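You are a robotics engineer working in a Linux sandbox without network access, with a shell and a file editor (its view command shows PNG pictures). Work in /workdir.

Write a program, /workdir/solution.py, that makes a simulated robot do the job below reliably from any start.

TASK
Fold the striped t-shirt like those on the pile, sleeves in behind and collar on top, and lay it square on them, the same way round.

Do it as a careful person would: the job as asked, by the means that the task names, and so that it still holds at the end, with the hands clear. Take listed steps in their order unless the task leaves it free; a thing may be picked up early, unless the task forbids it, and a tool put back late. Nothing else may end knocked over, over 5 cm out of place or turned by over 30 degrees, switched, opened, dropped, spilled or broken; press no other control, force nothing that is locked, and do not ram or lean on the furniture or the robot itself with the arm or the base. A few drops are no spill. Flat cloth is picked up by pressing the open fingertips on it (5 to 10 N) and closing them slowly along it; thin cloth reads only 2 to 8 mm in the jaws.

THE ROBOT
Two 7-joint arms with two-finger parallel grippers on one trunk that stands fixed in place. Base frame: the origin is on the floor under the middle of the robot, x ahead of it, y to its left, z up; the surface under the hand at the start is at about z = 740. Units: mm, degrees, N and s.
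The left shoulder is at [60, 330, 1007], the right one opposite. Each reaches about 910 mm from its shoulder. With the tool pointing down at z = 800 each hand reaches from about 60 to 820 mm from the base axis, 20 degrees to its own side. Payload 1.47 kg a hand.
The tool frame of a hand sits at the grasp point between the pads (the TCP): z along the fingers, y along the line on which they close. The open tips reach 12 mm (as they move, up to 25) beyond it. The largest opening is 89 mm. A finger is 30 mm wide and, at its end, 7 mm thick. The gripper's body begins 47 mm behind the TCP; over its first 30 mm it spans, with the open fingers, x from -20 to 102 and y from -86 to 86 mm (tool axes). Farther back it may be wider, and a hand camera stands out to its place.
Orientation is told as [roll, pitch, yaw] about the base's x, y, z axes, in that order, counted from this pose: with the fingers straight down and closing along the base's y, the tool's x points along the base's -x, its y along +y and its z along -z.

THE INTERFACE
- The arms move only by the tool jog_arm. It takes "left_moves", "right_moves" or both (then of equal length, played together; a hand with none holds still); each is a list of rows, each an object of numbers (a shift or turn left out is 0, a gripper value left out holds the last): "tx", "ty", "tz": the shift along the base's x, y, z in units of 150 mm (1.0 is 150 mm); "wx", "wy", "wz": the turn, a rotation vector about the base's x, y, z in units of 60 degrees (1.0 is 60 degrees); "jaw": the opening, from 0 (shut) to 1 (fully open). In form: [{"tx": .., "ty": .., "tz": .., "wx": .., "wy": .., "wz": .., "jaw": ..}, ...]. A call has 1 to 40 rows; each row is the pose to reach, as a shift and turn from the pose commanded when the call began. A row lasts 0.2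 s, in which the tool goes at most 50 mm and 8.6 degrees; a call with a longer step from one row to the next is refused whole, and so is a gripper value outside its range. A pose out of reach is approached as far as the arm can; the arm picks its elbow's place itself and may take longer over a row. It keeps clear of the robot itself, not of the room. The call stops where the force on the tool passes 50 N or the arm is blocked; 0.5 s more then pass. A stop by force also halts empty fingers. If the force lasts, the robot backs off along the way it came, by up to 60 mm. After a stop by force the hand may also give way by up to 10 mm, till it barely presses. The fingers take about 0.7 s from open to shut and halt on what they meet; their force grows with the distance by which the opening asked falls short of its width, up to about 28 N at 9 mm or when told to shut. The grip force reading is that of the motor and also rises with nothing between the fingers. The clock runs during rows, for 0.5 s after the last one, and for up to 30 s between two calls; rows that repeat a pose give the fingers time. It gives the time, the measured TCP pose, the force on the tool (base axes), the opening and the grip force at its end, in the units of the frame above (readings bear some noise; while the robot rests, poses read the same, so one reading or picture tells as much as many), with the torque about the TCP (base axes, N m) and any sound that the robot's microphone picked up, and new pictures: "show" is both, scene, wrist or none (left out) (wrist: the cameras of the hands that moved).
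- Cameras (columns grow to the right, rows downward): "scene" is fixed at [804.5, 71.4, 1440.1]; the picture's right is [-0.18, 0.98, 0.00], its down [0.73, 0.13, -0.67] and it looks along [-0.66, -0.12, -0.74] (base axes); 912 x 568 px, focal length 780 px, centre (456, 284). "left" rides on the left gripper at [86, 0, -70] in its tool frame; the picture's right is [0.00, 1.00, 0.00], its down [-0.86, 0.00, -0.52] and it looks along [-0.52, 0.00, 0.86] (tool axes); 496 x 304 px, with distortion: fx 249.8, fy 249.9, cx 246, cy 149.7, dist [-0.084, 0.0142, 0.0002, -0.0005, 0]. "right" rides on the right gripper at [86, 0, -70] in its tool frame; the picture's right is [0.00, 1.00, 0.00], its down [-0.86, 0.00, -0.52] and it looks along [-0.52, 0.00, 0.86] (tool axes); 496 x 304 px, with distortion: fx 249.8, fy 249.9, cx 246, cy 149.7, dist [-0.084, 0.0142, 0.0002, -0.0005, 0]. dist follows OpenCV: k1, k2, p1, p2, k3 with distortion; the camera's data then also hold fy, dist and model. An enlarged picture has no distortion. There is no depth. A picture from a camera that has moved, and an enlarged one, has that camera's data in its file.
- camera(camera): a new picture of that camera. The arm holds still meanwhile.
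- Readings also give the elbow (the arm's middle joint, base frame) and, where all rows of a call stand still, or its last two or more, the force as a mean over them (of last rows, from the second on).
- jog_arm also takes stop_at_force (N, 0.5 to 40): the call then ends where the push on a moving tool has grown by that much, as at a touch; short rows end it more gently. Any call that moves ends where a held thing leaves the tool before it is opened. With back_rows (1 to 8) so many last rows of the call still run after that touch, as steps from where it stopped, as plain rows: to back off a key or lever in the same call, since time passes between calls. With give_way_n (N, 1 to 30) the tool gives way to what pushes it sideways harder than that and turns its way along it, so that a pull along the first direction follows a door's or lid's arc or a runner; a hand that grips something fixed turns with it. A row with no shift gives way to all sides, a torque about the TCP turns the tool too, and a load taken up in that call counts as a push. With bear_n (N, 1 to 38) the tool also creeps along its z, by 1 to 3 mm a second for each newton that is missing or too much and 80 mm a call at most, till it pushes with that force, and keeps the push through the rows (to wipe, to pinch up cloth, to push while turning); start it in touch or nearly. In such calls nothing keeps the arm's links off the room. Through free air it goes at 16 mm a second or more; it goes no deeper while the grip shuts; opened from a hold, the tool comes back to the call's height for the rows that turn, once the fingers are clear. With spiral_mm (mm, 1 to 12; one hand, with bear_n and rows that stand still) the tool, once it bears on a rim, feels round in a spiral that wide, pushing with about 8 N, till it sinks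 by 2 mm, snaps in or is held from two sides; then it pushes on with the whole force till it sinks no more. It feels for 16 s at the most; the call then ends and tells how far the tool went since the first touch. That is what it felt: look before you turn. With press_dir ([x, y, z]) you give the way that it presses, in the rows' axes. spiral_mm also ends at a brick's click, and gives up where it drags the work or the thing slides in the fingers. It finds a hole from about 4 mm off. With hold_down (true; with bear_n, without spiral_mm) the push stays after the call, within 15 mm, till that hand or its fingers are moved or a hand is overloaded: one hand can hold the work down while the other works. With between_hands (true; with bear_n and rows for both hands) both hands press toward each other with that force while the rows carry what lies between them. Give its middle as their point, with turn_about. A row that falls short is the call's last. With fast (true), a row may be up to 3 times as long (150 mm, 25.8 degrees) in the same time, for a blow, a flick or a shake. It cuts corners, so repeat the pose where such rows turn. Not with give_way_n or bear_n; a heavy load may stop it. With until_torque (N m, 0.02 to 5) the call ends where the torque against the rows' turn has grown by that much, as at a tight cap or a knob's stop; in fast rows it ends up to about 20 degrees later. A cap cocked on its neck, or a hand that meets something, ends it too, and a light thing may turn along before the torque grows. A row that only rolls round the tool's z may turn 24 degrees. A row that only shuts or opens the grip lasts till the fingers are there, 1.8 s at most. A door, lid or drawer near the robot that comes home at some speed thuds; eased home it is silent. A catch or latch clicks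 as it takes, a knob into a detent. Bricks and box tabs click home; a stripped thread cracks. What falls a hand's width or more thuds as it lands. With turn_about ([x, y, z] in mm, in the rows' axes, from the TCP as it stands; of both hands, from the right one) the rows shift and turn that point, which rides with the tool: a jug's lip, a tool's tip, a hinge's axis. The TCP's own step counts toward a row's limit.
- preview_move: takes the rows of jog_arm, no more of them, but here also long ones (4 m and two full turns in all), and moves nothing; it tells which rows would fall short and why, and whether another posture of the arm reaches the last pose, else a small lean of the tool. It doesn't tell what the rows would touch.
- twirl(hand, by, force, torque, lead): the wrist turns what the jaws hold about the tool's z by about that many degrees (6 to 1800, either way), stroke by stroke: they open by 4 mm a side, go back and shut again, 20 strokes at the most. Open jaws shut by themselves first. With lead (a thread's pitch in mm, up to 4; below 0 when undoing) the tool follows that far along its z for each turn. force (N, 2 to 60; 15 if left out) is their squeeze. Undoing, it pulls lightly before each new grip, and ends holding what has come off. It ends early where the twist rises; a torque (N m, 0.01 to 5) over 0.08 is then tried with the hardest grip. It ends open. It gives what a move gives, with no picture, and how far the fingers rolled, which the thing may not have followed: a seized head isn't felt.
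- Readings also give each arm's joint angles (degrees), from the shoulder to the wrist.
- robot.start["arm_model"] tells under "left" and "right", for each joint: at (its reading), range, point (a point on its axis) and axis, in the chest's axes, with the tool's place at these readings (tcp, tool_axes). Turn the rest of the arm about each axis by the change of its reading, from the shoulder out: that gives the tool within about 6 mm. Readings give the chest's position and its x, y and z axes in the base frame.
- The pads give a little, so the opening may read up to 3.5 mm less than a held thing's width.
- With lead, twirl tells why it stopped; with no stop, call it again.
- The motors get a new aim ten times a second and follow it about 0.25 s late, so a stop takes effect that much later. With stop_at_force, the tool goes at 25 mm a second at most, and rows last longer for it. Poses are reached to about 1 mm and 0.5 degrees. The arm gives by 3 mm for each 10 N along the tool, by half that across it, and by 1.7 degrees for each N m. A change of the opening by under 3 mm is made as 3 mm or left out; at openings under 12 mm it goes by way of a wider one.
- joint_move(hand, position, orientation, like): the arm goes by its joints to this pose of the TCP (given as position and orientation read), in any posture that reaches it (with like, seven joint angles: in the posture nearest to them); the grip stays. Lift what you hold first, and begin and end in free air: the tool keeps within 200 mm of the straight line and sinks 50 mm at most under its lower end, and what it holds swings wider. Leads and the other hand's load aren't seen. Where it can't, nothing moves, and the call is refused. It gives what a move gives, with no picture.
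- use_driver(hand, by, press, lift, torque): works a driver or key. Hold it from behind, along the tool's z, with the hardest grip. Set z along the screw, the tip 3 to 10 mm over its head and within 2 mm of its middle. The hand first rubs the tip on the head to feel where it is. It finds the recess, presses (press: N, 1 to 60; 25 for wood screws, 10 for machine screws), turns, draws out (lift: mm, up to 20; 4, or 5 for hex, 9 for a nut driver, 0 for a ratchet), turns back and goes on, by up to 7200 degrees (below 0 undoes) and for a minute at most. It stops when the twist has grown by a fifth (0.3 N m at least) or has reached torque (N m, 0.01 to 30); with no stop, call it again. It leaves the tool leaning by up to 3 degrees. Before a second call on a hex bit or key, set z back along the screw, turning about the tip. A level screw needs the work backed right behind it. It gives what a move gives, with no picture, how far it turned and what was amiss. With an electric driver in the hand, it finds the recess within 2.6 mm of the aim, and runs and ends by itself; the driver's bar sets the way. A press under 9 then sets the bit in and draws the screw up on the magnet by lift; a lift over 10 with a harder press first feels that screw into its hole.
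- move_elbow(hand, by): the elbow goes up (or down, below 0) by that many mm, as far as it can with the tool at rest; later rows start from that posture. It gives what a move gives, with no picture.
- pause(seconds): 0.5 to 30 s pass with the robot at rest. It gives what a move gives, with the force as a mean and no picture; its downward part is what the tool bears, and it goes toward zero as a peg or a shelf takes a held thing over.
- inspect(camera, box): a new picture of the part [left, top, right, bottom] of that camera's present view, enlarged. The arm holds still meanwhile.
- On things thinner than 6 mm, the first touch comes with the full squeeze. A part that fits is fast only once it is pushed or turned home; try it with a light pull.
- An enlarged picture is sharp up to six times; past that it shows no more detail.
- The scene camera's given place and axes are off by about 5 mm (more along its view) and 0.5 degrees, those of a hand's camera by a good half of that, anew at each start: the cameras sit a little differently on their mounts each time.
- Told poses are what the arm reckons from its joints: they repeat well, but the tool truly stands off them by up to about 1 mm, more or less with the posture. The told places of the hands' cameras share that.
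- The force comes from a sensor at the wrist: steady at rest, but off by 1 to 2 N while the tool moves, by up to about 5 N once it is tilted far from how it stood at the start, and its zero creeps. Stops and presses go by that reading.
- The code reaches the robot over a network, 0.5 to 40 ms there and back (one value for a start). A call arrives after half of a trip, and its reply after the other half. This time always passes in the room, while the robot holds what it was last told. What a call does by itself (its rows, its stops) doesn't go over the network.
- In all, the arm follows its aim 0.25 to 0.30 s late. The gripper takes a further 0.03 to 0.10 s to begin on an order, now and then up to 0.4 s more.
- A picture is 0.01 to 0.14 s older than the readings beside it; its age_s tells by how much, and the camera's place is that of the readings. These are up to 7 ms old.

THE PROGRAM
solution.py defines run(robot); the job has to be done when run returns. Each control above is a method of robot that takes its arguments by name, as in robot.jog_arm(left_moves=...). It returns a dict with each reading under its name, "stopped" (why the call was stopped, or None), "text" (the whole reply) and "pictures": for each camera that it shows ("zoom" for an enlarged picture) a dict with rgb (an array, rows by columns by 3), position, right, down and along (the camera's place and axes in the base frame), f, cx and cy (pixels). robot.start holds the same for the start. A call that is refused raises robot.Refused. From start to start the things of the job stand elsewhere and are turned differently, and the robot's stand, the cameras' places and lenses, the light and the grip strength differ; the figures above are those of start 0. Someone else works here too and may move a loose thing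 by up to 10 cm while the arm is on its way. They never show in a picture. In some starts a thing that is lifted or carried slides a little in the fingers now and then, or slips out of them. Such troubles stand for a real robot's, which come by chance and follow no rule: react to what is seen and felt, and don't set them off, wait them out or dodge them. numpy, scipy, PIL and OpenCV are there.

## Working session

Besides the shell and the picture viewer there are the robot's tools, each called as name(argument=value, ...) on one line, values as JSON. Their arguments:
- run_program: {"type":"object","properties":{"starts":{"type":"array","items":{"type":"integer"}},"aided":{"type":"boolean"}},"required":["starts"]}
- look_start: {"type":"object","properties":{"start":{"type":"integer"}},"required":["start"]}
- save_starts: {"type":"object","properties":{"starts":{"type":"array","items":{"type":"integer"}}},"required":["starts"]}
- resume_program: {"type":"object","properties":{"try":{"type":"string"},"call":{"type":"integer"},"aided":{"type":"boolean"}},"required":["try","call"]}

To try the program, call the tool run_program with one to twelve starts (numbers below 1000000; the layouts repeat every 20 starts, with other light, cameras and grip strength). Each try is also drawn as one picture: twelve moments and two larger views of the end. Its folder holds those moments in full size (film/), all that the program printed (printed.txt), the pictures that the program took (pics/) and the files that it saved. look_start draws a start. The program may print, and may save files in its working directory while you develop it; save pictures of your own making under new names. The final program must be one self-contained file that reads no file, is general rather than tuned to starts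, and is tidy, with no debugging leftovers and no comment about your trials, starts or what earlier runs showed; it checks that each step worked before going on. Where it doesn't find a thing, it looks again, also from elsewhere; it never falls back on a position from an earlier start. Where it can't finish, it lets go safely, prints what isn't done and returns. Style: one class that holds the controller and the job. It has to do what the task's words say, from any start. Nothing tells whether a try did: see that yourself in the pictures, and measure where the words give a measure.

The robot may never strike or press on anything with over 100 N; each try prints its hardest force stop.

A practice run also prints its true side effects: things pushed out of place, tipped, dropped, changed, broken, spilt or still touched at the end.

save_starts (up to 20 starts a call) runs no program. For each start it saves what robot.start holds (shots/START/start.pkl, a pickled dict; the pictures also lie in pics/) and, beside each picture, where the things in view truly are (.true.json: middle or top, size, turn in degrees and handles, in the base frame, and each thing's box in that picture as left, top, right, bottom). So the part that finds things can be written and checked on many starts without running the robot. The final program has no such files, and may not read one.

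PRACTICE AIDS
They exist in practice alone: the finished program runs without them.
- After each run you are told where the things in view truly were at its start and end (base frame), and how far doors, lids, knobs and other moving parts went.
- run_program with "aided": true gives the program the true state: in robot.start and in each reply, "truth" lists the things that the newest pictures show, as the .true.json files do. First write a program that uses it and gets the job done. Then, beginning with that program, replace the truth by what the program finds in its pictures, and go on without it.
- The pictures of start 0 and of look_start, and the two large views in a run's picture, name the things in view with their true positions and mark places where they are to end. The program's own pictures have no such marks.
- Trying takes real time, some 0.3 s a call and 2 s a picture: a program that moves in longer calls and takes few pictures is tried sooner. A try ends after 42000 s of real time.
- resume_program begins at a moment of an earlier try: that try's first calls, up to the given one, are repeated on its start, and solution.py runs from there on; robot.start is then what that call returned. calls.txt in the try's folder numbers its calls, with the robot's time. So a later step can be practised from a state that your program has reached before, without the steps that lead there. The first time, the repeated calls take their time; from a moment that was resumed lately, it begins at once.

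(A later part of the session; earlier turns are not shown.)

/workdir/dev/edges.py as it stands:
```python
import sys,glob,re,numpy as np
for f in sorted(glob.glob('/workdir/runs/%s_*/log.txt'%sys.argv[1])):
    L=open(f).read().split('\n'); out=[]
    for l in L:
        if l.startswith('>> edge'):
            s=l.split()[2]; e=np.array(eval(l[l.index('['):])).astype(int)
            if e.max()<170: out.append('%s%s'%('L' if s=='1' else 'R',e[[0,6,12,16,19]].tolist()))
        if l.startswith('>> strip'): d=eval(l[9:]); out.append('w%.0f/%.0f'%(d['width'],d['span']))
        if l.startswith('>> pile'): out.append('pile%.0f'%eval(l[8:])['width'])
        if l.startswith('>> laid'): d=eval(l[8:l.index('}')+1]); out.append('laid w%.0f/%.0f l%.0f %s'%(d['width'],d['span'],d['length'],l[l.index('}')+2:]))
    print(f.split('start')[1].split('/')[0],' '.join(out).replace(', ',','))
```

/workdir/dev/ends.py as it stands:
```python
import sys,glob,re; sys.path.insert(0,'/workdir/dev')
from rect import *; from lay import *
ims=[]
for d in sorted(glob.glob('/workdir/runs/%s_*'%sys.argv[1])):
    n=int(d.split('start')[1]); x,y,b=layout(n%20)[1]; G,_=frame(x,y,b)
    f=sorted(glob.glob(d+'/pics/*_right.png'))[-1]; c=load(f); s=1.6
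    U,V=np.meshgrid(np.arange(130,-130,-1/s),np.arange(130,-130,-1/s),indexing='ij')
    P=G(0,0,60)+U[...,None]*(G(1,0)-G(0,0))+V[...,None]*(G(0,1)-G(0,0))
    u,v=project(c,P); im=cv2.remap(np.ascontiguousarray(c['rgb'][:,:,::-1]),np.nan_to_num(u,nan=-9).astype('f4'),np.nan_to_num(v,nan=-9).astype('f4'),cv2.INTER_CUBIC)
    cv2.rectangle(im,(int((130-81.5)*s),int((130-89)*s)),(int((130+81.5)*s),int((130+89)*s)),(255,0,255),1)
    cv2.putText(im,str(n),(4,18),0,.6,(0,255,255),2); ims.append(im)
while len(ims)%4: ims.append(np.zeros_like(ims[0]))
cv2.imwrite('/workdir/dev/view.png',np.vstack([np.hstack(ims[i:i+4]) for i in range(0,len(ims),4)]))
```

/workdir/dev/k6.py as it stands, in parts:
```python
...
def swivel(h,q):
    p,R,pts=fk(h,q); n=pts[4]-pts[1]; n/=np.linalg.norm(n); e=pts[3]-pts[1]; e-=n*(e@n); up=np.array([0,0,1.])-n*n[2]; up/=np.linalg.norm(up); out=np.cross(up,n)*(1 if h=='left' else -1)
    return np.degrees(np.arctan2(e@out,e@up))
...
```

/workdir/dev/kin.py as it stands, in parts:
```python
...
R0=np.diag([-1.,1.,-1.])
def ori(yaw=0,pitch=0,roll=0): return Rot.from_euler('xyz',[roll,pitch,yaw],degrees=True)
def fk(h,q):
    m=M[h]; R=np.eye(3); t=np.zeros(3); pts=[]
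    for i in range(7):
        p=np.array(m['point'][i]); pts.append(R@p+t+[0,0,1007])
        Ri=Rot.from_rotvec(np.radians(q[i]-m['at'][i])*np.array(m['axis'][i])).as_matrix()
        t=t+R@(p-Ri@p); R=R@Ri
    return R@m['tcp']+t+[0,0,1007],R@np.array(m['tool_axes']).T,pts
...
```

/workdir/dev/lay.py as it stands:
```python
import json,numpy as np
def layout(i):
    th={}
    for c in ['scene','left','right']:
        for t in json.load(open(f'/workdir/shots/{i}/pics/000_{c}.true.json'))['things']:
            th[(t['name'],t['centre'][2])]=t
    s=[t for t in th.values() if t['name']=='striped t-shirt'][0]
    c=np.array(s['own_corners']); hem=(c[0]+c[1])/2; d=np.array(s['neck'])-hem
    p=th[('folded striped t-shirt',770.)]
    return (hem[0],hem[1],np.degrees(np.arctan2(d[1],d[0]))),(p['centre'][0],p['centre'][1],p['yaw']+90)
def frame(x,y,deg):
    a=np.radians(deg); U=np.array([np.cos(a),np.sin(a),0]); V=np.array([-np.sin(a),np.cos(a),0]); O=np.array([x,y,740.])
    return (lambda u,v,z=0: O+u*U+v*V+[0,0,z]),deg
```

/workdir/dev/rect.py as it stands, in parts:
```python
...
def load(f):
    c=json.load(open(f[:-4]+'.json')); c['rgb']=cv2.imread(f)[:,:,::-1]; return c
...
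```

```bash
cd /workdir/runs; cat 016_start114/log.txt | cut -c1-330; echo; cat 016_start103/log.txt | cut -c1-330 | tail -22
```

```text
rise:141 t=0.8 real=2  [424, 186, 1035] g88.8 F0 | [432, -167, 1059] g88.8 F0
search:274 t=3.1 real=7  [322, 61, 1100] g88.8 F0 | [321, -329, 1100] g88.8 F0
look_down_on:288 t=6.0 real=18  [322, 61, 1100] g88.8 F0 | [403, -371, 975] g88.8 F0
look_down_on:288 t=7.1 real=23  [322, 61, 1100] g88.8 F0 | [398, -370, 976] g88.8 F0
>> pile {'origin': [294.8, -299.6], 'angle': -34.4, 'width': 155.3, 'length': 168.5, 'span': 157.5, 'height': 44.5, 'middle': {'origin': [364.3, -347.2], 'angle': -34.4}}
look_at_shirt:316 t=10.3 real=33  [308, 133, 1130] g88.8 F0 | [360, -90, 1130] g88.8 F0
   TRUE [448.0, 45.0, 742.0] [[241.0, 135.0, 742.0], [302.0, -127.0, 744.0], [581.0, -139.0, 743.0], [486.0, 268.0, 743.0]] neck [605.0, 82.0, 742.0] top 749.0 1.0
>> frames {'origin': [269.6, 5.3], 'angle': 13.2} {'origin': [272.2, -1.2], 'angle': 13.3} [0.01, 0.0]
>> flat {'origin': [270.6, 3.3], 'angle': 13.1, 'width': 268.3, 'length': 354.0, 'span': 428.6}
>> edge 1 [135.0, 135.0, 135.0, 135.0, 136.0, 135.0, 135.0, 136.0, 135.0, 135.0, 135.0, 135.0, 178.0, 188.0, 197.0, 207.0, 214.0, 207.0, 180.0, 152.0]
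>> edge -1 [133.0, 133.0, 132.0, 133.0, 133.0, 133.0, 133.0, 133.0, 133.0, 133.0, 134.0, 134.0, 178.0, 188.0, 199.0, 208.0, 214.0, 203.0, 173.0, 147.0]
fold_side:382 t=13.6 real=50  [542, 147, 815] g39.6 F0 | [275, 80, 815] g40.4 F0
>> unmoved 0
pinch:156 t=15.2 real=62  [542, 146, 776] g39.6 F0 | [274, 81, 775] g40.4 F0
pinch:158 t=23.1 real=408  [544, 147, 768] g5.6 F7 | [277, 82, 767] g5.6 F7
fold_side:391 t=28.1 real=583  [534, 173, 774] g5.2 F3 | [268, 105, 773] g5.2 F1
fold_side:393 t=32.0 real=702 FAIL [528, 203, 794] g18.0 F3 | [260, 141, 804] g18.0 F0 left hand out of reach, approached as far as the arm can: row 5 (row 5: the arm would meet the other arm; short by 11.0 mm and 0.0 degrees)
    joints [-77.3, 106.4, 89.6, 128.5, -88.4, 70.4, -117.9] [81.2, 42.7, -9.4, 84.0, -10.1, 82.6, -117.1]
rise:141 t=33.4 real=707  [528, 203, 931] g18.0 F3 | [260, 140, 932] g18.0 F0
look_at_shirt:316 t=35.6 real=713  [308, 133, 1130] g88.8 F0 | [361, -92, 1130] g88.8 F0
   TRUE [446.0, 53.0, 745.0] [[258.0, 66.0, 742.0], [294.0, -94.0, 743.0], [572.0, -106.0, 743.0], [517.0, 75.0, 741.0]] neck [594.0, 114.0, 742.0] top 759.0 0.8
>> frames {'origin': [260.4, 42.5], 'angle': 11.8} {'origin': [263.9, 37.9], 'angle': 11.8} [0.0, 0.02]
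>> edge 1 [75.0, 75.0, 74.0, 74.0, 74.0, 74.0, 74.0, 74.0, 74.0, 74.0, 75.0, 74.0, 74.0, 75.0, 76.0, 76.0, 78.0, 80.0, 80.0, 80.0]
>> edge -1 [136.0, 136.0, 136.0, 136.0, 136.0, 134.0, 135.0, 135.0, 134.0, 134.0, 134.0, 134.0, 176.0, 186.0, 195.0, 204.0, 211.0, 203.0, 170.0, 145.0]
fold_side:382 t=39.9 real=729 FAIL [299, -20, 946] g40.4 F0 | [568, 24, 934] g40.4 F0 left hand out of reach, approached as far as the arm can: row 7 (row 7: the arm would meet the other arm; short by 14.0 mm and 0.0 degrees)
    joints [-37.8, 39.6, 106.1, 125.9, -40.1, 71.8, -80.4] [10.8, 35.4, 34.1, 79.1, -20.1, 71.7, -145.8]
fold_side:382 t=41.8 real=734  [299, -30, 815] g40.4 F0 | [570, 24, 816] g40.4 F0
>> unmoved 0
pinch:156 t=43.6 real=749  [299, -29, 775] g40.4 F0 | [569, 24, 775] g40.4 F0
pinch:158 t=51.5 real=1055  [300, -31, 767] g5.2 F9 | [570, 26, 767] g4.0 F7
fold_side:391 t=57.2 real=1224  [304, -52, 774] g4.8 F2 | [574, -3, 771] g4.0 F1
fold_side:393 t=59.2 real=1261  [314, -104, 841] g18.0 F2 | [584, -50, 841] g18.0 F0
rise:141 t=60.5 real=1265  [315, -104, 931] g18.0 F3 | [584, -50, 932] g18.0 F1
look_at_shirt:316 t=62.9 real=1271  [302, 169, 1130] g88.8 F0 | [349, -57, 1129] g88.8 F0
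   TRUE [444.0, 51.0, 747.0] [[260.0, 50.0, 742.0], [275.0, -8.0, 741.0], [529.0, 102.0, 746.0], [516.0, 67.0, 741.0]] neck [596.0, 85.0, 742.0] top 761.0 0.57
>> frames {'origin': [266.7, 6.8], 'angle': 13.8} {'origin': [269.2, 4.3], 'angle': 13.3} [0.02, 0.0]
>> edge 1 [86.0, 86.0, 86.0, 86.0, 86.0, 86.0, 86.0, 86.0, 86.0, 86.0, 85.0, 85.0, 84.0, 84.0, 85.0, 86.0, 87.0, 88.0, 88.0, 87.0]
>> edge -1 [70.0, 71.0, 71.0, 71.0, 72.0, 72.0, 73.0, 74.0, 75.0, 76.0, 77.0, 79.0, 79.0, 80.0, 80.0, 80.0, 81.0, 82.0, 81.0, 81.0]
>> strip {'origin': [266.6, 13.8], 'angle': 12.3, 'width': 161.9, 'length': 345.6, 'span': 170.8}
set_crosswise:147 t=72.9 real=1304  [430, 180, 986] g88.8 F0 | [431, -180, 985] g88.8 F0
fold_onto_pile:416 t=75.1 real=1309  [417, 110, 828] g50.4 F2 | [443, -8, 829] g49.6 F0
>> unmoved 0
pinch:156 t=76.7 real=1323  [418, 110, 781] g50.4 F2 | [443, -9, 782] g49.6 F0
pinch:158 t=84.6 real=1673  [418, 109, 771] g7.2 F8 | [445, -7, 772] g7.2 F8
fold_onto_pile:430 t=87.1 real=1759  [424, 112, 986] g6.8 F2 | [448, -8, 986] g6.8 F1
fold_onto_pile:432 t=90.5 real=1847  [461, -339, 985] g6.8 F2 | [392, -439, 984] g6.8 F1
fold_onto_pile:435 t=93.8 real=1921 FAIL [376, -281, 871] g6.8 F1 | [320, -388, 886] g6.8 F1 right hand out of reach, approached as far as the arm can: row 9 (row 9: the arm would meet the robot's body; short by 20.0 mm and 4.0 degrees)
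    joints [15.5, 60.1, 65.5, 83.0, -47.7, 52.4, -43.2] [-134.8, 108.5, 115.6, 168.8, -73.0, 94.8, 155.9]
fold_onto_pile:437 t=95.1 real=1949 FAIL [369, -276, 861] g7.2 F1 | [320, -388, 886] g8.0 F1 right hand out of reach, approached as far as the arm can: row 1 (row 1: the arm would meet the robot's body; short by 17.0 mm and 3.0 degrees)
    joints [15.6, 60.8, 65.4, 83.1, -46.5, 53.6, -43.2] [-135.0, 108.4, 115.5, 168.9, -73.1, 94.7, 156.2]
set_crosswise:147 t=96.7 real=1987 FAIL [392, -112, 905] g9.6 F1 | [359, -314, 922] g7.6 F0 stopped in row 5 (left hand): the held thing left the tool; the commanded pose is now the measured one
    joints [-15.6, 43.0, 77.8, 110.2, -39.8, 55.2, -35.7] [-109.2, 84.5, 123.3, 157.0, -62.5, 86.0, 162.5]
set_crosswise:147 t=98.7 real=2027 FAIL [417, 82, 959] g9.6 F0 | [406, -227, 963] g7.6 F1 right hand out of reach, approached as far as the arm can: row 6 (row 6: joint 3, 7 at its end (1 is at the shoulder); short by 3.0 mm and 1.0 degrees)
    joints [-54.0, 49.7, 105.4, 121.5, -44.1, 78.0, -88.7] [-157.6, 24.4, 175.1, 142.3, -3.3, 57.6, 175.1]
let_go:162 t=100.7 real=2051  [418, 82, 959] g39.6 F0 | [406, -227, 963] g40.8 F0
rise:141 t=101.5 real=2053  [418, 82, 959] g39.6 F0 | [406, -227, 963] g40.8 F0

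>> frames {'origin': [296.1, 33.5], 'angle': 10.2} {'origin': [296.8, 34.0], 'angle': 9.9} [0.0, 0.02]
>> flat {'origin': [296.3, 34.0], 'angle': 9.9, 'width': 268.9, 'length': 353.4, 'span': 429.8}
>> edge 1 [135.0, 135.0, 134.0, 134.0, 135.0, 134.0, 134.0, 134.0, 135.0, 134.0, 134.0, 134.0, 178.0, 187.0, 197.0, 207.0, 214.0, 206.0, 180.0, 150.0]
>> edge -1 [134.0, 134.0, 134.0, 134.0, 135.0, 134.0, 134.0, 135.0, 134.0, 135.0, 135.0, 135.0, 178.0, 188.0, 198.0, 208.0, 215.0, 204.0, 178.0, 148.0]
fold_side:382 t=14.4 real=49  [574, 166, 815] g39.6 F0 | [304, 115, 815] g40.3 F1
>> unmoved 9
pinch:156 t=15.9 real=61  [575, 165, 775] g39.6 F1 | [304, 115, 775] g40.3 F0
pinch:158 t=23.9 real=424  [575, 164, 767] g5.0 F7 | [306, 115, 767] g4.7 F7
fold_side:391 t=28.6 real=596  [568, 191, 773] g4.7 F0 | [299, 138, 773] g4.3 F1
fold_side:393 t=31.1 real=650  [561, 240, 840] g17.6 F1 | [291, 189, 840] g18.4 F1
rise:141 t=32.4 real=654  [561, 240, 932] g17.6 F1 | [291, 189, 933] g18.4 F1
look_at_shirt:316 t=35.4 real=663  [341, 159, 1130] g88.9 F0 | [381, -66, 1128] g88.9 F0
   TRUE [474.0, 73.0, 745.0] [[287.0, 100.0, 742.0], [313.0, -67.0, 742.0], [593.0, -96.0, 743.0], [543.0, 93.0, 741.0]] neck [626.0, 122.0, 742.0] top 759.0 0.81
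>> frames {'origin': [294.1, 66.5], 'angle': 9.0} {'origin': [294.2, 72.4], 'angle': 8.5} [0.0, 0.03]
>> edge 1 [77.0, 78.0, 78.0, 79.0, 79.0, 79.0, 79.0, 79.0, 79.0, 79.0, 79.0, 79.0, 79.0, 79.0, 81.0, 82.0, 83.0, 84.0, 84.0, 85.0]
>> edge -1 [136.0, 137.0, 137.0, 137.0, 137.0, 137.0, 137.0, 136.0, 136.0, 136.0, 136.0, 136.0, 179.0, 187.0, 197.0, 206.0, 214.0, 206.0, 179.0, 149.0]
fold_side:382 t=39.6 real=679 FAIL [329, 13, 955] g40.3 F0 | [600, 34, 937] g40.3 F0 left hand out of reach, approached as far as the arm can: row 8 (row 8: the arm would meet the other arm; short by 26.0 mm and 0.0 degrees)
    joints [-97.2, 11.3, 148.5, 129.3, -6.7, 60.4, -116.0] [-126.6, -42.6, 147.8, 66.4, 21.8, 76.7, -165.5]
fold_side:382 t=40.5 real=682 FAIL [328, 10, 933] g40.3 F0 | [600, 34, 906] g40.3 F1 left hand out of reach, approached as far as the arm can: row 1 (row 1: the arm would meet the other arm; short by 13.0 mm and 0.0 degrees)
    joints [-96.7, 9.3, 147.7, 131.3, -5.8, 56.5, -116.5] [-128.4, -42.6, 152.1, 70.2, 19.6, 71.8, -164.8]
let_go:162 t=42.4 real=687  [328, 10, 933] g40.3 F0 | [600, 34, 905] g40.3 F0
rise:141 t=43.1 real=690  [328, 10, 933] g40.3 F1 | [600, 34, 905] g40.3 F0
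```

```bash
cd /workdir/dev; python3 -c "
import pickle,numpy as np
np.set_printoptions(precision=2,suppress=True,linewidth=200)
s=pickle.load(open('/workdir/shots/0/start.pkl','rb'))
for h in ('left','right'):
    m=s['arm_model'][h]
    for k,v in m.items(): print(h,k,np.array(v))
print([k for k in s])
from lay import *
for i in range(20): print(i,np.round(layout(i),0).tolist())
"; cat k5.py
```

```text
left at [  38.33  -19.28  -14.89  120.28   -5.11   78.46 -154.71]
left range [[-175.  175.]
 [-116.  118.]
 [-175.  175.]
 [  -3.  181.]
 [-175.  175.]
 [ -95.  178.]
 [-175.  175.]]
left point [[ 60.  330.    0. ]
 [ 60.  330.    0. ]
 [-15.9 390.  276.6]
 [ 30.1 370.9 293.3]
 [350.4 227.3 300.3]
 [350.4 227.3 300.3]
 [419.2 195.  203.3]]
left axis [[ 0.    0.   -1.  ]
 [ 0.62  0.78  0.  ]
 [ 0.26 -0.2  -0.94]
 [ 0.41  0.91 -0.08]
 [-0.89  0.42  0.2 ]
 [ 0.43  0.9   0.  ]
 [-0.   -0.    1.  ]]
left slides [False False False False False False False]
left tcp [419.3 195.4  53.5]
left tool_axes [[-1. -0. -0.]
 [-0.  1.  0.]
 [ 0.  0. -1.]]
right at [  79.52  -22.78  -57.14  127.3   -20.69   66.95 -147.07]
right range [[-175.  175.]
 [-116.  118.]
 [-175.  175.]
 [  -3.  181.]
 [-175.  175.]
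 [ -95.  178.]
 [-175.  175.]]
right point [[  60.  -330.     0. ]
 [  60.  -330.     0. ]
 [  39.4 -441.6  270.1]
 [  87.5 -423.8  281.2]
 [ 390.7 -259.9  213.8]
 [ 390.7 -259.9  213.8]
 [ 454.5 -218.5  116.8]]
right axis [[ 0.    0.    1.  ]
 [-0.98  0.18  0.  ]
 [-0.07 -0.38  0.92]
 [-0.39  0.86  0.33]
 [ 0.77  0.5  -0.39]
 [-0.54  0.84  0.  ]
 [ 0.    0.   -1.  ]]
right slides [False False False False False False False]
right tcp [ 454.4 -218.5  -33. ]
right tool_axes [[-1. -0.  0.]
 [-0.  1.  0.]
 [ 0.  0. -1.]]
['stopped', 'text', 't', 'left_position', 'left_orientation', 'left_wrist_force', 'left_moment', 'left_finger_gap', 'left_gripper_force', 'left_joint angles', 'left_elbow', 'right_position', 'right_orientation', 'right_wrist_force', 'right_moment', 'right_finger_gap', 'right_gripper_force', 'right_joint angles', 'right_elbow', 'chest position', 'chest axes', 'pictures', 'arm_model']
0 [[280.0, -22.0, 6.0], [414.0, -357.0, -14.0]]
1 [[362.0, -64.0, 3.0], [512.0, -404.0, -19.0]]
2 [[321.0, -2.0, 10.0], [350.0, -336.0, 0.0]]
3 [[295.0, 32.0, 10.0], [538.0, -367.0, -26.0]]
4 [[270.0, 25.0, 15.0], [397.0, -356.0, -5.0]]
5 [[290.0, 30.0, -2.0], [434.0, -376.0, 12.0]]
6 [[286.0, -6.0, 6.0], [404.0, -352.0, -12.0]]
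7 [[339.0, -2.0, -7.0], [420.0, -390.0, 2.0]]
8 [[288.0, 138.0, -5.0], [370.0, -228.0, -32.0]]
9 [[275.0, 10.0, -1.0], [411.0, -368.0, -2.0]]
10 [[266.0, 135.0, 10.0], [512.0, -229.0, 5.0]]
11 [[270.0, 38.0, 2.0], [453.0, -364.0, 0.0]]
12 [[306.0, 13.0, 9.0], [517.0, -367.0, -7.0]]
13 [[338.0, -8.0, 7.0], [437.0, -376.0, 0.0]]
14 [[272.0, 4.0, 13.0], [366.0, -347.0, -35.0]]
15 [[306.0, 62.0, 6.0], [433.0, -292.0, 11.0]]
16 [[316.0, -10.0, 7.0], [379.0, -311.0, -25.0]]
17 [[294.0, -6.0, 9.0], [482.0, -309.0, -18.0]]
18 [[270.0, 30.0, 7.0], [444.0, -358.0, -3.0]]
19 [[288.0, -28.0, -3.0], [354.0, -413.0, 10.0]]
import sys; sys.path.insert(0,'/workdir/dev')
from kin import *; from lay import *
def slack(h,p,q):
    sh=np.array([60,330*(1 if h=='left' else -1),1007]); z=q.apply([0,0,-1.]); c=p-271.5*z-sh
    al=c@z; return 649-np.hypot(al,np.linalg.norm(c-al*z)-76)
path=[(0,0,0),(87,140,0),(122,142,10),(105,113,15),(15,34,33),(-12,13,33),(-42,25,33),(-62,80,33)]
for i in range(20):
    P,a=frame(*layout(i)[0]); G,b=frame(*layout(i)[1]); line=''
    for first in (1,-1):
        worst=[]; clear=999
        for sg,shift in ((first,0),(-first,32*first)):
            for h,u in zip(('left','right')[::sg],(298,22)):
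                for k,(d,z,t0) in enumerate(path):
                    p=P(u,shift+sg*(80-d),z)
                    ts=sorted(range(-10,50,2) if k else [0],key=lambda t:abs(t-t0))
                    ok=[t for t in ts if slack(h,p,ori(a,0,-sg*t))>8]
                    if not ok: worst.append('%s%s%d:X'%('LR'[sg<0],h[0],k))
                    elif abs(ok[0]-t0)>3: worst.append('%s%s%d:%d'%('LR'[sg<0],h[0],k,ok[0]))
                    if sg<0 and k==6:
                        e=P(u,shift+sg*(80-d)); dd=(e-G(0,0))[:2]; c,s=np.cos(np.radians(b)),np.sin(np.radians(b))
                        clear=min(clear,np.hypot(max(abs(dd@[c,s])-95,0),max(abs(dd@[-s,c])-88,0)))
        line+=' | %s clear %d %s'%('LR'[first<0],clear,' '.join(worst))
    print(i,np.round(layout(i)[0]),line)
```

View /workdir/runs/016_start114/film.png

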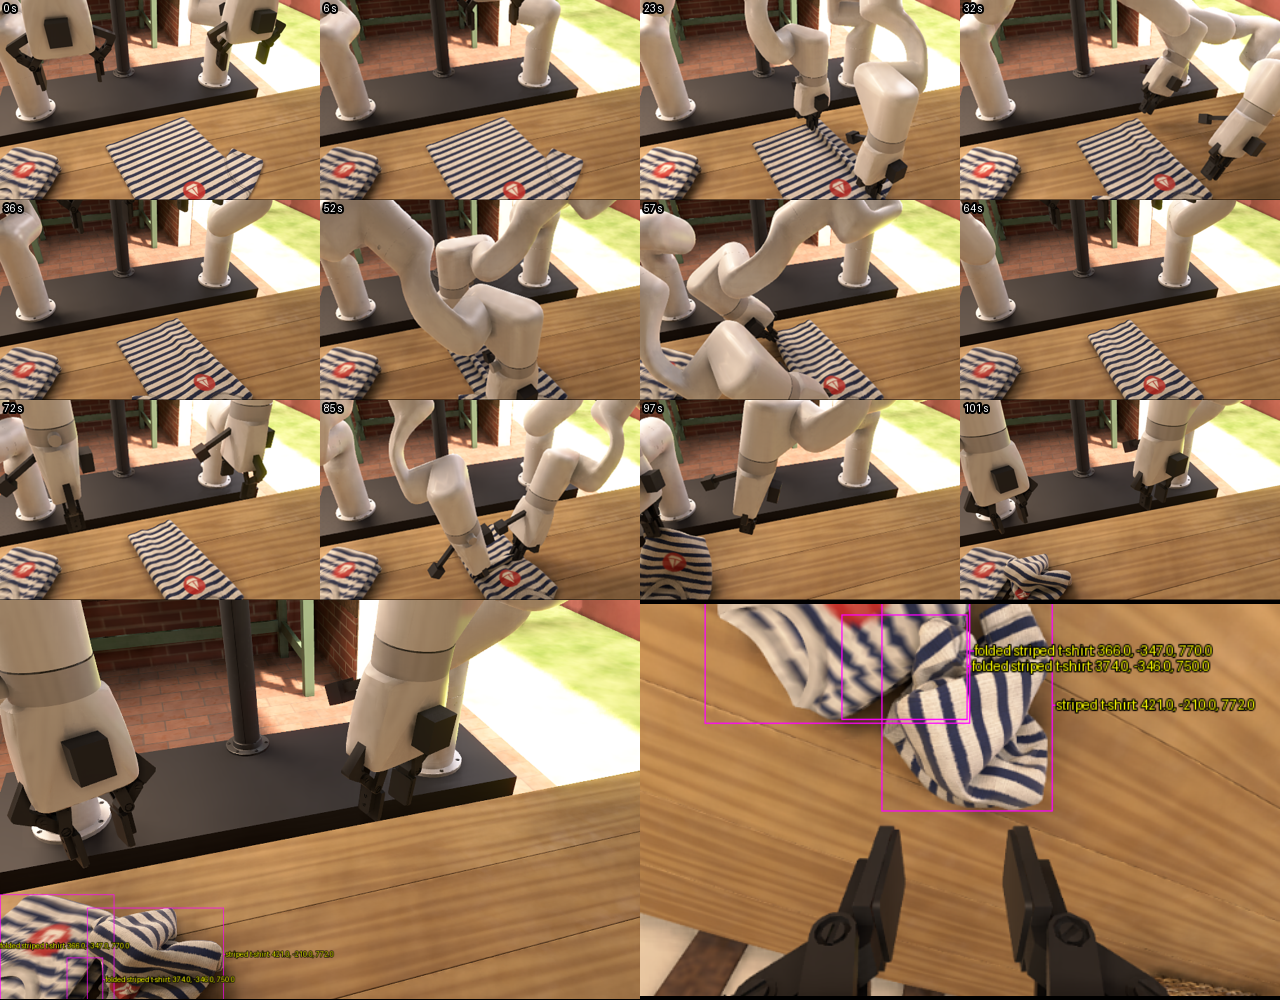

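```bash
cd /workdir/runs; ls 016_start114; head -c 2500 016_start114/calls.txt; echo; ls 016_start114/pics | head -30; cat 016_start114/printed.txt | head
```

```text
calls.txt
film
film.png
log.txt
map01_left.jpg
map02_right.jpg
map03_right.jpg
map04_right.jpg
map05_left.jpg
map06_right.jpg
map07_left.jpg
map08_right.jpg
map09_left.jpg
map10_right.jpg
map11_left.jpg
map12_right.jpg
map13_left.jpg
map14_right.jpg
map15_left.jpg
map16_right.jpg
pics
printed.txt
solution.py
1 0.8 s jog_arm
2 3.1 s jog_arm
3 3.1 s camera
4 3.4 s camera
5 6.0 s jog_arm
6 6.0 s camera
7 7.1 s jog_arm
8 7.1 s camera
9 10.3 s jog_arm
10 10.3 s camera
11 10.6 s camera
12 10.9 s camera
13 13.6 s jog_arm
14 13.7 s camera
15 13.9 s camera
16 15.2 s jog_arm
17 23.1 s jog_arm
18 28.1 s jog_arm
19 32.0 s jog_arm
20 33.4 s jog_arm
21 35.6 s jog_arm
22 35.6 s camera
23 35.9 s camera
24 36.2 s camera
25 39.9 s jog_arm
26 41.8 s jog_arm
27 41.8 s camera
28 42.2 s camera
29 43.6 s jog_arm
30 51.5 s jog_arm
31 57.2 s jog_arm
32 59.2 s jog_arm
33 60.5 s jog_arm
34 62.9 s jog_arm
35 63.0 s camera
36 63.3 s camera
37 63.6 s camera
38 72.2 s jog_arm
39 72.9 s jog_arm
40 75.1 s jog_arm
41 75.1 s camera
42 75.4 s camera
43 76.7 s jog_arm
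44 84.6 s jog_arm
45 87.1 s jog_arm
46 90.5 s jog_arm
47 93.8 s jog_arm
48 95.1 s jog_arm
49 96.7 s jog_arm
50 98.7 s jog_arm
51 100.7 s jog_arm
52 101.5 s jog_arm

000_left.json
000_left.png
000_right.json
000_right.png
000_scene.json
000_scene.png
003_left.json
003_left.png
004_right.json
004_right.png
007_right.json
007_right.png
009_right.json
009_right.png
011_left.json
011_left.png
012_right.json
012_right.png
013_scene.json
013_scene.png
015_left.json
015_left.png
016_right.json
016_right.png
025_left.json
025_left.png
026_right.json
026_right.png
027_scene.json
027_scene.png
Not done: the hands could not get where they were needed
```

```bash
cd /workdir/dev; python3 k6.py 016; python3 k6.py 014; python3 k6.py 015; grep -l "move_elbow\|joint_move" *.py; cat e11.py | head -60
```

```text
101 fold_side:382  ['the arm would meet the other arm'] [(154, 'hand', 'fore'), (154, 'wr', 'fore')] elb [  59.  180. 1264.] [ 269. -332. 1219.] sw -27 28
101 rise:141 t=59. ['the arm is stretched'] [(117, 'hand', 'fore'), (117, 'wr', 'fore')] elb [ 197.   73. 1071.] [ 278. -454. 1167.] sw 136 49
103 fold_side:382  ['the arm would meet the other arm'] [(104, 'hand', 'fore'), (105, 'wr', 'fore')] elb [  86.  347. 1303.] [ 220. -161. 1193.] sw 7 -22
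103 fold_side:382  ['the arm would meet the other arm'] [(104, 'hand', 'fore'), (105, 'wr', 'fore')] elb [  88.  337. 1303.] [ 224. -163. 1191.] sw 6 -19
108 rise:141 t=56. ['the arm is stretched'] [(155, 'fore', 'hand'), (155, 'fore', 'wr')] elb [ 209.  537. 1160.] [ 176.  -62. 1064.] sw 60 136
110 fold_side:391  ['the arm would meet the other arm'] [(168, 'up', 'cam'), (177, 'up', 'hand')] elb [ 182.  583. 1106.] [ 193.  -75. 1085.] sw 61 36
110 fold_side:392  ['the arm would meet the other arm'] [(168, 'up', 'cam'), (177, 'up', 'hand')] elb [ 182.  581. 1109.] [ 192.  -75. 1085.] sw 61 36
110 fold_side:393  ['the arm would meet the other arm'] [(168, 'up', 'cam'), (177, 'up', 'hand')] elb [ 181.  581. 1111.] [ 192.  -75. 1085.] sw 61 36
114 fold_side:393  ['the arm would meet the other arm'] [(167, 'up', 'cam'), (177, 'up', 'hand')] elb [173. 593. 924.] [ 105.  -97. 1187.] sw 105 -6
114 fold_side:382  ['the arm would meet the other arm'] [(152, 'hand', 'fore'), (152, 'wr', 'fore')] elb [ 230.  398. 1242.] [ 256. -263. 1221.] sw 44 20
114 fold_onto_pile ["the arm would meet the robot's body"] [(83, 'cam', 'hand'), (157, 'hand', 'hand')] elb [ 302.  213. 1134.] [-107. -566.  936.] sw 53 107
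114 fold_onto_pile ["the arm would meet the robot's body"] [(82, 'cam', 'hand'), (159, 'hand', 'hand')] elb [ 304.  212. 1131.] [-108. -565.  936.] sw 53 106
114 set_crosswise: [] [(147, 'cam', 'hand'), (223, 'cam', 'cam')] elb [ 274.  336. 1214.] [   6. -617. 1064.] sw 44 85
114 set_crosswise: ['joint 3, 7 at its end (1 is at the shoulder)'] [(288, 'cam', 'hand'), (313, 'cam', 'cam')] elb [ 227.  474. 1207.] [  -6. -362. 1295.] sw 56 2
116 fold_side:382  ['the arm would meet the other arm'] [(153, 'hand', 'fore'), (153, 'wr', 'fore')] elb [  91.  277. 1298.] [ 281. -284. 1200.] sw -2 26
116 fold_onto_pile ["the arm would meet the robot's body"] [(86, 'cam', 'hand'), (159, 'hand', 'hand')] elb [ 106.  132. 1224.] [-130. -402. 1225.] sw -16 30
119 fold_side:382  ['the arm would meet the other arm'] [(161, 'hand', 'fore'), (161, 'wr', 'fore')] elb [  88.  282. 1299.] [ 219. -299. 1257.] sw -1 11
import pickle
def run(robot):
    c=C(robot); out={}
    c.go(dict(left=([320,60,1090],ori(),1),right=([320,-330,1090],ori(),1)),step=48)
    truth=[]
    for k in H:
        r=robot.camera(camera=k); out[k]=r['pictures'][k]; truth+=r['truth']
    out['truth']=truth
    t=[t for t in truth if t['name'].startswith('folded') and t['centre'][2]>760][0]
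    G,b=frame(t['centre'][0]+3,t['centre'][1]-4,t['yaw']+92)
    q=ori(b,20); cam=G(-15,0,340)
    c.go(dict(right=(cam-q.apply([-86,0,70]),q,1)),step=48)
    out['pile']=robot.camera(camera='right')['pictures']['right']
    out['start']=robot.start['pictures']
    pickle.dump(out,open('look.pkl','wb'))
```

```bash
cd /workdir/dev; python3 ends.py 016; python3 edges.py 016
```

```text
100 pile159 L[78,79,78,82,83] L[94,91,87,86,86] R[77,79,81,81,82] w169/172 laid w178/192 l184 [-3.0,5.0,-24.0,5.0] [85.0,3.0]
101 pile159 L[79,77,77,80,82] L[96,94,88,87,86] R[74,78,82,86,87] w171/174 laid w175/184 l179 [-4.0,2.0,-13.0,10.0] [83.0,0.0]
103 pile160 L[77,79,79,83,85]
108 pile160 R[78,79,82,84,85] R[87,88,88,89,88] L[79,82,81,83,86] w169/177 laid w182/192 l177 [-3.0,-1.0,-12.0,17.0] [83.0,-0.0]
110 pile160 R[76,77,81,83,85] R[81,82,85,86,86] L[76,77,78,81,84] w161/172 laid w168/181 l182 [-1.0,8.0,-3.0,17.0] [86.0,1.0]
114 pile155 L[75,74,74,78,80] L[86,86,84,87,87] R[70,73,79,81,81] w162/171
116 pile160 L[77,78,79,81,83] L[93,92,88,91,92] R[76,77,82,83,84] w170/178 laid w177/194 l179 [5.0,10.0,-7.0,22.0] [93.0,-8.0]
119 pile158 L[77,77,77,79,82] L[85,85,84,85,85] R[72,74,79,83,84] w162/171 laid w169/179 l176 [-2.0,2.0,-9.0,10.0] [83.0,-1.0]
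```

View /workdir/dev/view.png

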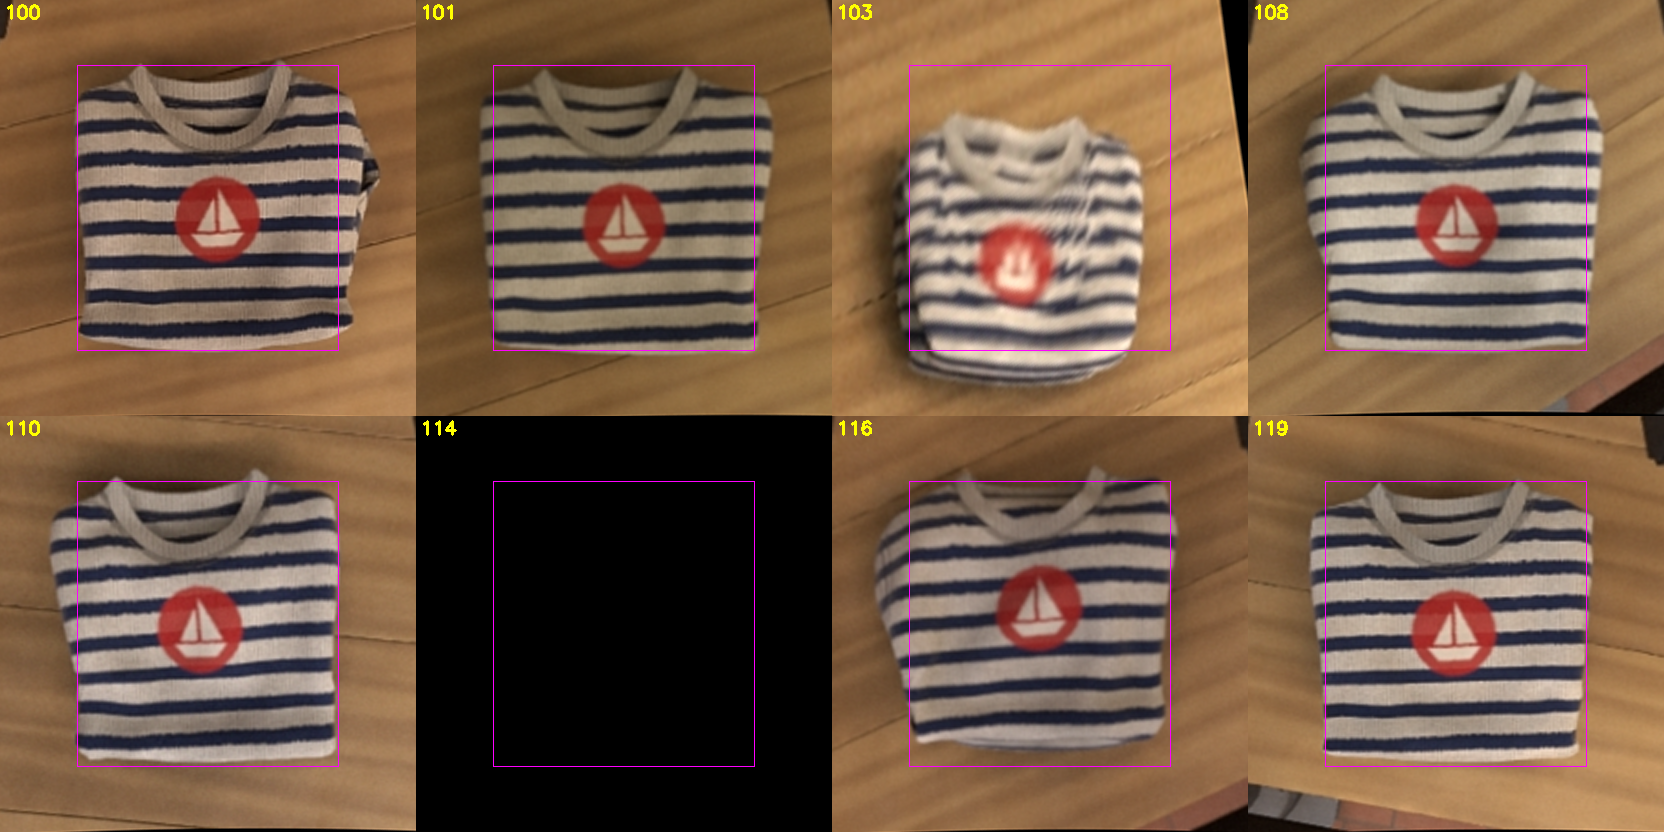

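View /workdir/runs/016_start110/film.png

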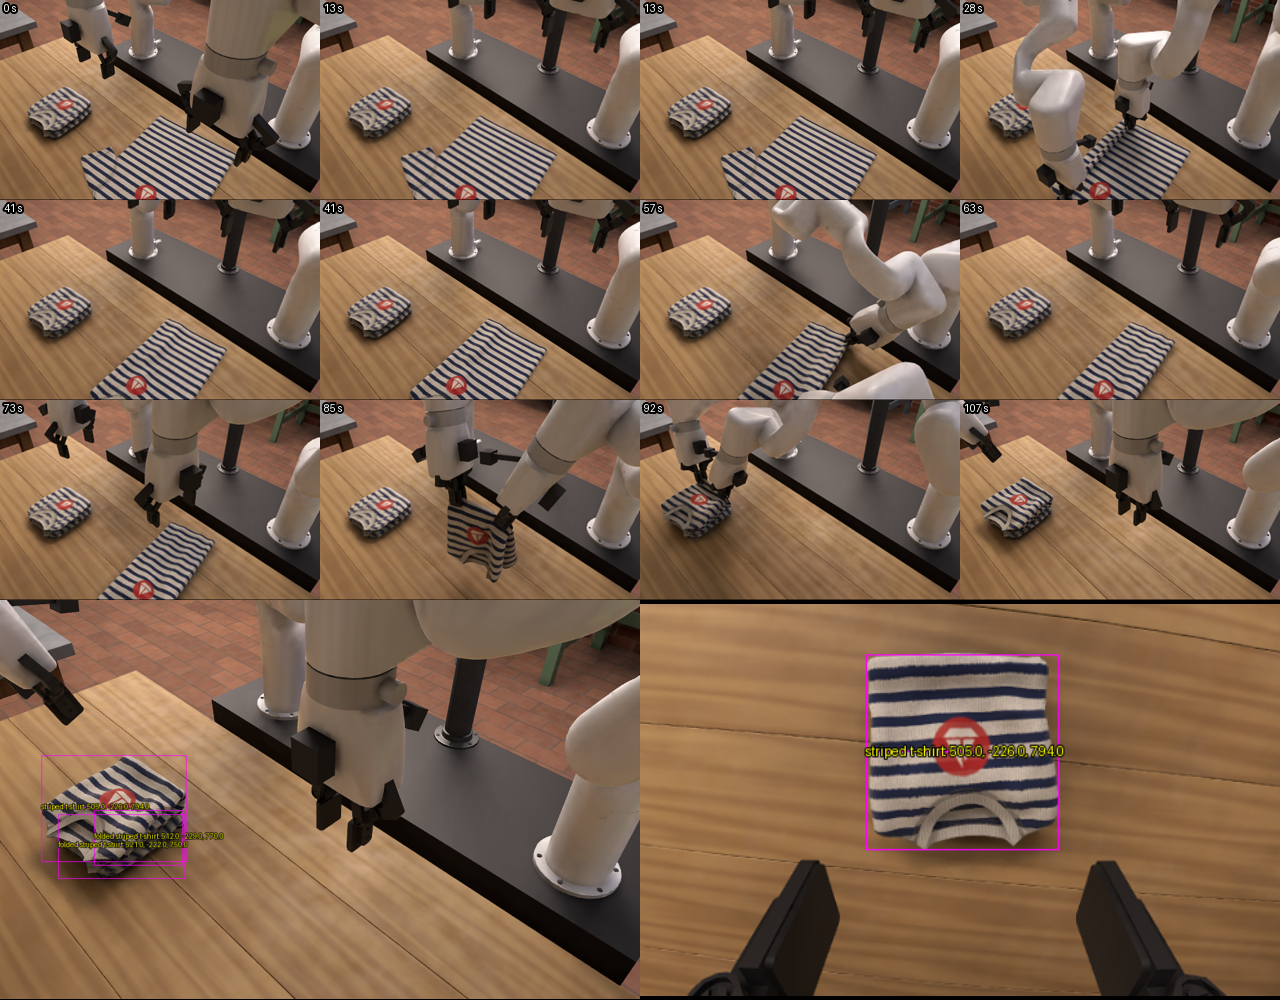

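```bash
cd /workdir/dev; cat > k7.py <<'EOF'
import sys; sys.path.insert(0,'/workdir/dev')
from k6 import *
def iks(h,p,rot,sw,q0):
    Rt=rot.as_matrix()@R0
    def f(q):
        P,R,_=fk(h,q); return np.r_[P-p,200*Rot.from_matrix(R@Rt.T).as_rotvec(),swivel(h,q)-sw]
    r=least_squares(f,q0); return r.x,np.linalg.norm(r.fun)
if __name__=='__main__':
  for h,s in (('left',1),('right',-1)):
    for p in ([430,s*200,1000],[520,s*200,1000],[350,s*200,1000]):
        q=np.array([20,0,0,120,0,60,-160.])
        for sw in (0,15,30,45,60,75):
            q,e=iks(h,np.array(p),ori(),sw,q if sw else np.array([20,20,0,110,0,60,-160.])); print(h,p,sw,q,round(e,1),fk(h,q)[2][3])
EOF
python3 k7.py
```

```text
left [430, 200, 1000] 0 [  19.  -16.    0.  128.    0.   68. -161.] 0.0 [  31.  340. 1303.]
left [430, 200, 1000] 15 [  61.  -20.  -36.  128.  -13.   69. -150.] 0.0 [  56.  400. 1296.]
left [430, 200, 1000] 30 [  83.  -30.  -54.  127.  -25.   73. -139.] 0.0 [  88.  453. 1277.]
left [430, 200, 1000] 45 [  96.  -41.  -60.  126.  -35.   80. -130.] 0.0 [ 124.  497. 1245.]
left [430, 200, 1000] 60 [ 105.  -53.  -62.  124.  -45.   88. -122.] 0.0 [ 163.  529. 1204.]
left [430, 200, 1000] 75 [ 113.  -65.  -61.  123.  -53.   98. -115.] 0.0 [ 202.  545. 1155.]
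left [520, 200, 1000] 0 [  17.    0.   -1.  111.    0.   69. -164.] 0.0 [ 113.  315. 1300.]
left [520, 200, 1000] 15 [ -69.   13.   91.  111.  -14.   70. -154.] 0.0 [ 132.  372. 1293.]
left [520, 200, 1000] 30 [ -67.   26.   95.  110.  -27.   74. -144.] 0.0 [ 157.  422. 1273.]
left [520, 200, 1000] 45 [ -63.   38.   99.  108.  -38.   81. -135.] 0.0 [ 185.  463. 1242.]
left [520, 200, 1000] 60 [ -60.   51.  103.  107.  -49.   89. -128.] 0.0 [ 214.  493. 1203.]
left [520, 200, 1000] 75 [ -55.   62.  108.  106.  -58.   98. -123.] 0.0 [ 244.  509. 1157.]
left [350, 200, 1000] 0 [  24.  -31.    0.  140.    0.   71. -156.] 0.0 [ -38.  374. 1285.]
left [350, 200, 1000] 15 [  48.  -33.  -20.  140.  -11.   72. -145.] 0.0 [  -7.  431. 1279.]
left [350, 200, 1000] 30 [  68.  -39.  -35.  139.  -22.   76. -135.] 0.0 [  30.  482. 1261.]
left [350, 200, 1000] 45 [  83.  -48.  -44.  138.  -31.   81. -125.] 0.0 [  73.  524. 1232.]
left [350, 200, 1000] 60 [  95.  -57.  -49.  137.  -40.   89. -116.] 0.0 [ 120.  554. 1193.]
left [350, 200, 1000] 75 [ 105.  -68.  -51.  135.  -47.   98. -108.] 0.0 [ 168.  569. 1147.]
right [430, -200, 1000] 0 [  19.  -16.    0.  128.    0.   68. -161.] 0.0 [  31. -340. 1303.]
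right [430, -200, 1000] 15 [  61.  -20.  -36.  128.  -13.   69. -150.] 0.0 [  56. -400. 1296.]
right [430, -200, 1000] 30 [  83.  -30.  -54.  127.  -25.   74. -139.] 0.0 [  88. -453. 1277.]
right [430, -200, 1000] 45 [  96.  -41.  -60.  126.  -35.   80. -130.] 0.0 [ 124. -497. 1245.]
right [430, -200, 1000] 60 [ 105.  -53.  -62.  124.  -45.   88. -122.] 0.0 [ 163. -529. 1204.]
right [430, -200, 1000] 75 [ 113.  -65.  -61.  123.  -53.   98. -115.] 0.0 [ 202. -546. 1155.]
right [520, -200, 1000] 0 [  16.    0.   -1.  111.    0.   69. -164.] 0.0 [ 113. -315. 1300.]
right [520, -200, 1000] 15 [ -69.   13.   90.  111.  -14.   70. -154.] 0.0 [ 132. -372. 1293.]
right [520, -200, 1000] 30 [ -67.   26.   95.  110.  -27.   74. -144.] 0.0 [ 157. -422. 1273.]
right [520, -200, 1000] 45 [ -63.   38.   99.  108.  -38.   81. -135.] 0.0 [ 185. -463. 1242.]
right [520, -200, 1000] 60 [ -60.   51.  103.  107.  -49.   89. -128.] 0.0 [ 214. -493. 1203.]
right [520, -200, 1000] 75 [ -55.   62.  108.  106.  -58.   98. -123.] 0.0 [ 244. -509. 1157.]
right [350, -200, 1000] 0 [  24.  -31.   -0.  140.    0.   71. -156.] 0.0 [ -38. -374. 1285.]
right [350, -200, 1000] 15 [  48.  -33.  -20.  140.  -11.   72. -145.] 0.0 [  -7. -431. 1279.]
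right [350, -200, 1000] 30 [  68.  -39.  -35.  139.  -22.   76. -135.] 0.0 [  30. -482. 1261.]
right [350, -200, 1000] 45 [  83.  -48.  -44.  138.  -31.   81. -125.] 0.0 [  73. -524. 1232.]
right [350, -200, 1000] 60 [  95.  -57.  -49.  137.  -40.   89. -116.] 0.0 [ 120. -554. 1193.]
right [350, -200, 1000] 75 [ 105.  -68.  -51.  135.  -47.   98. -108.] 0.0 [ 168. -569. 1147.]
```

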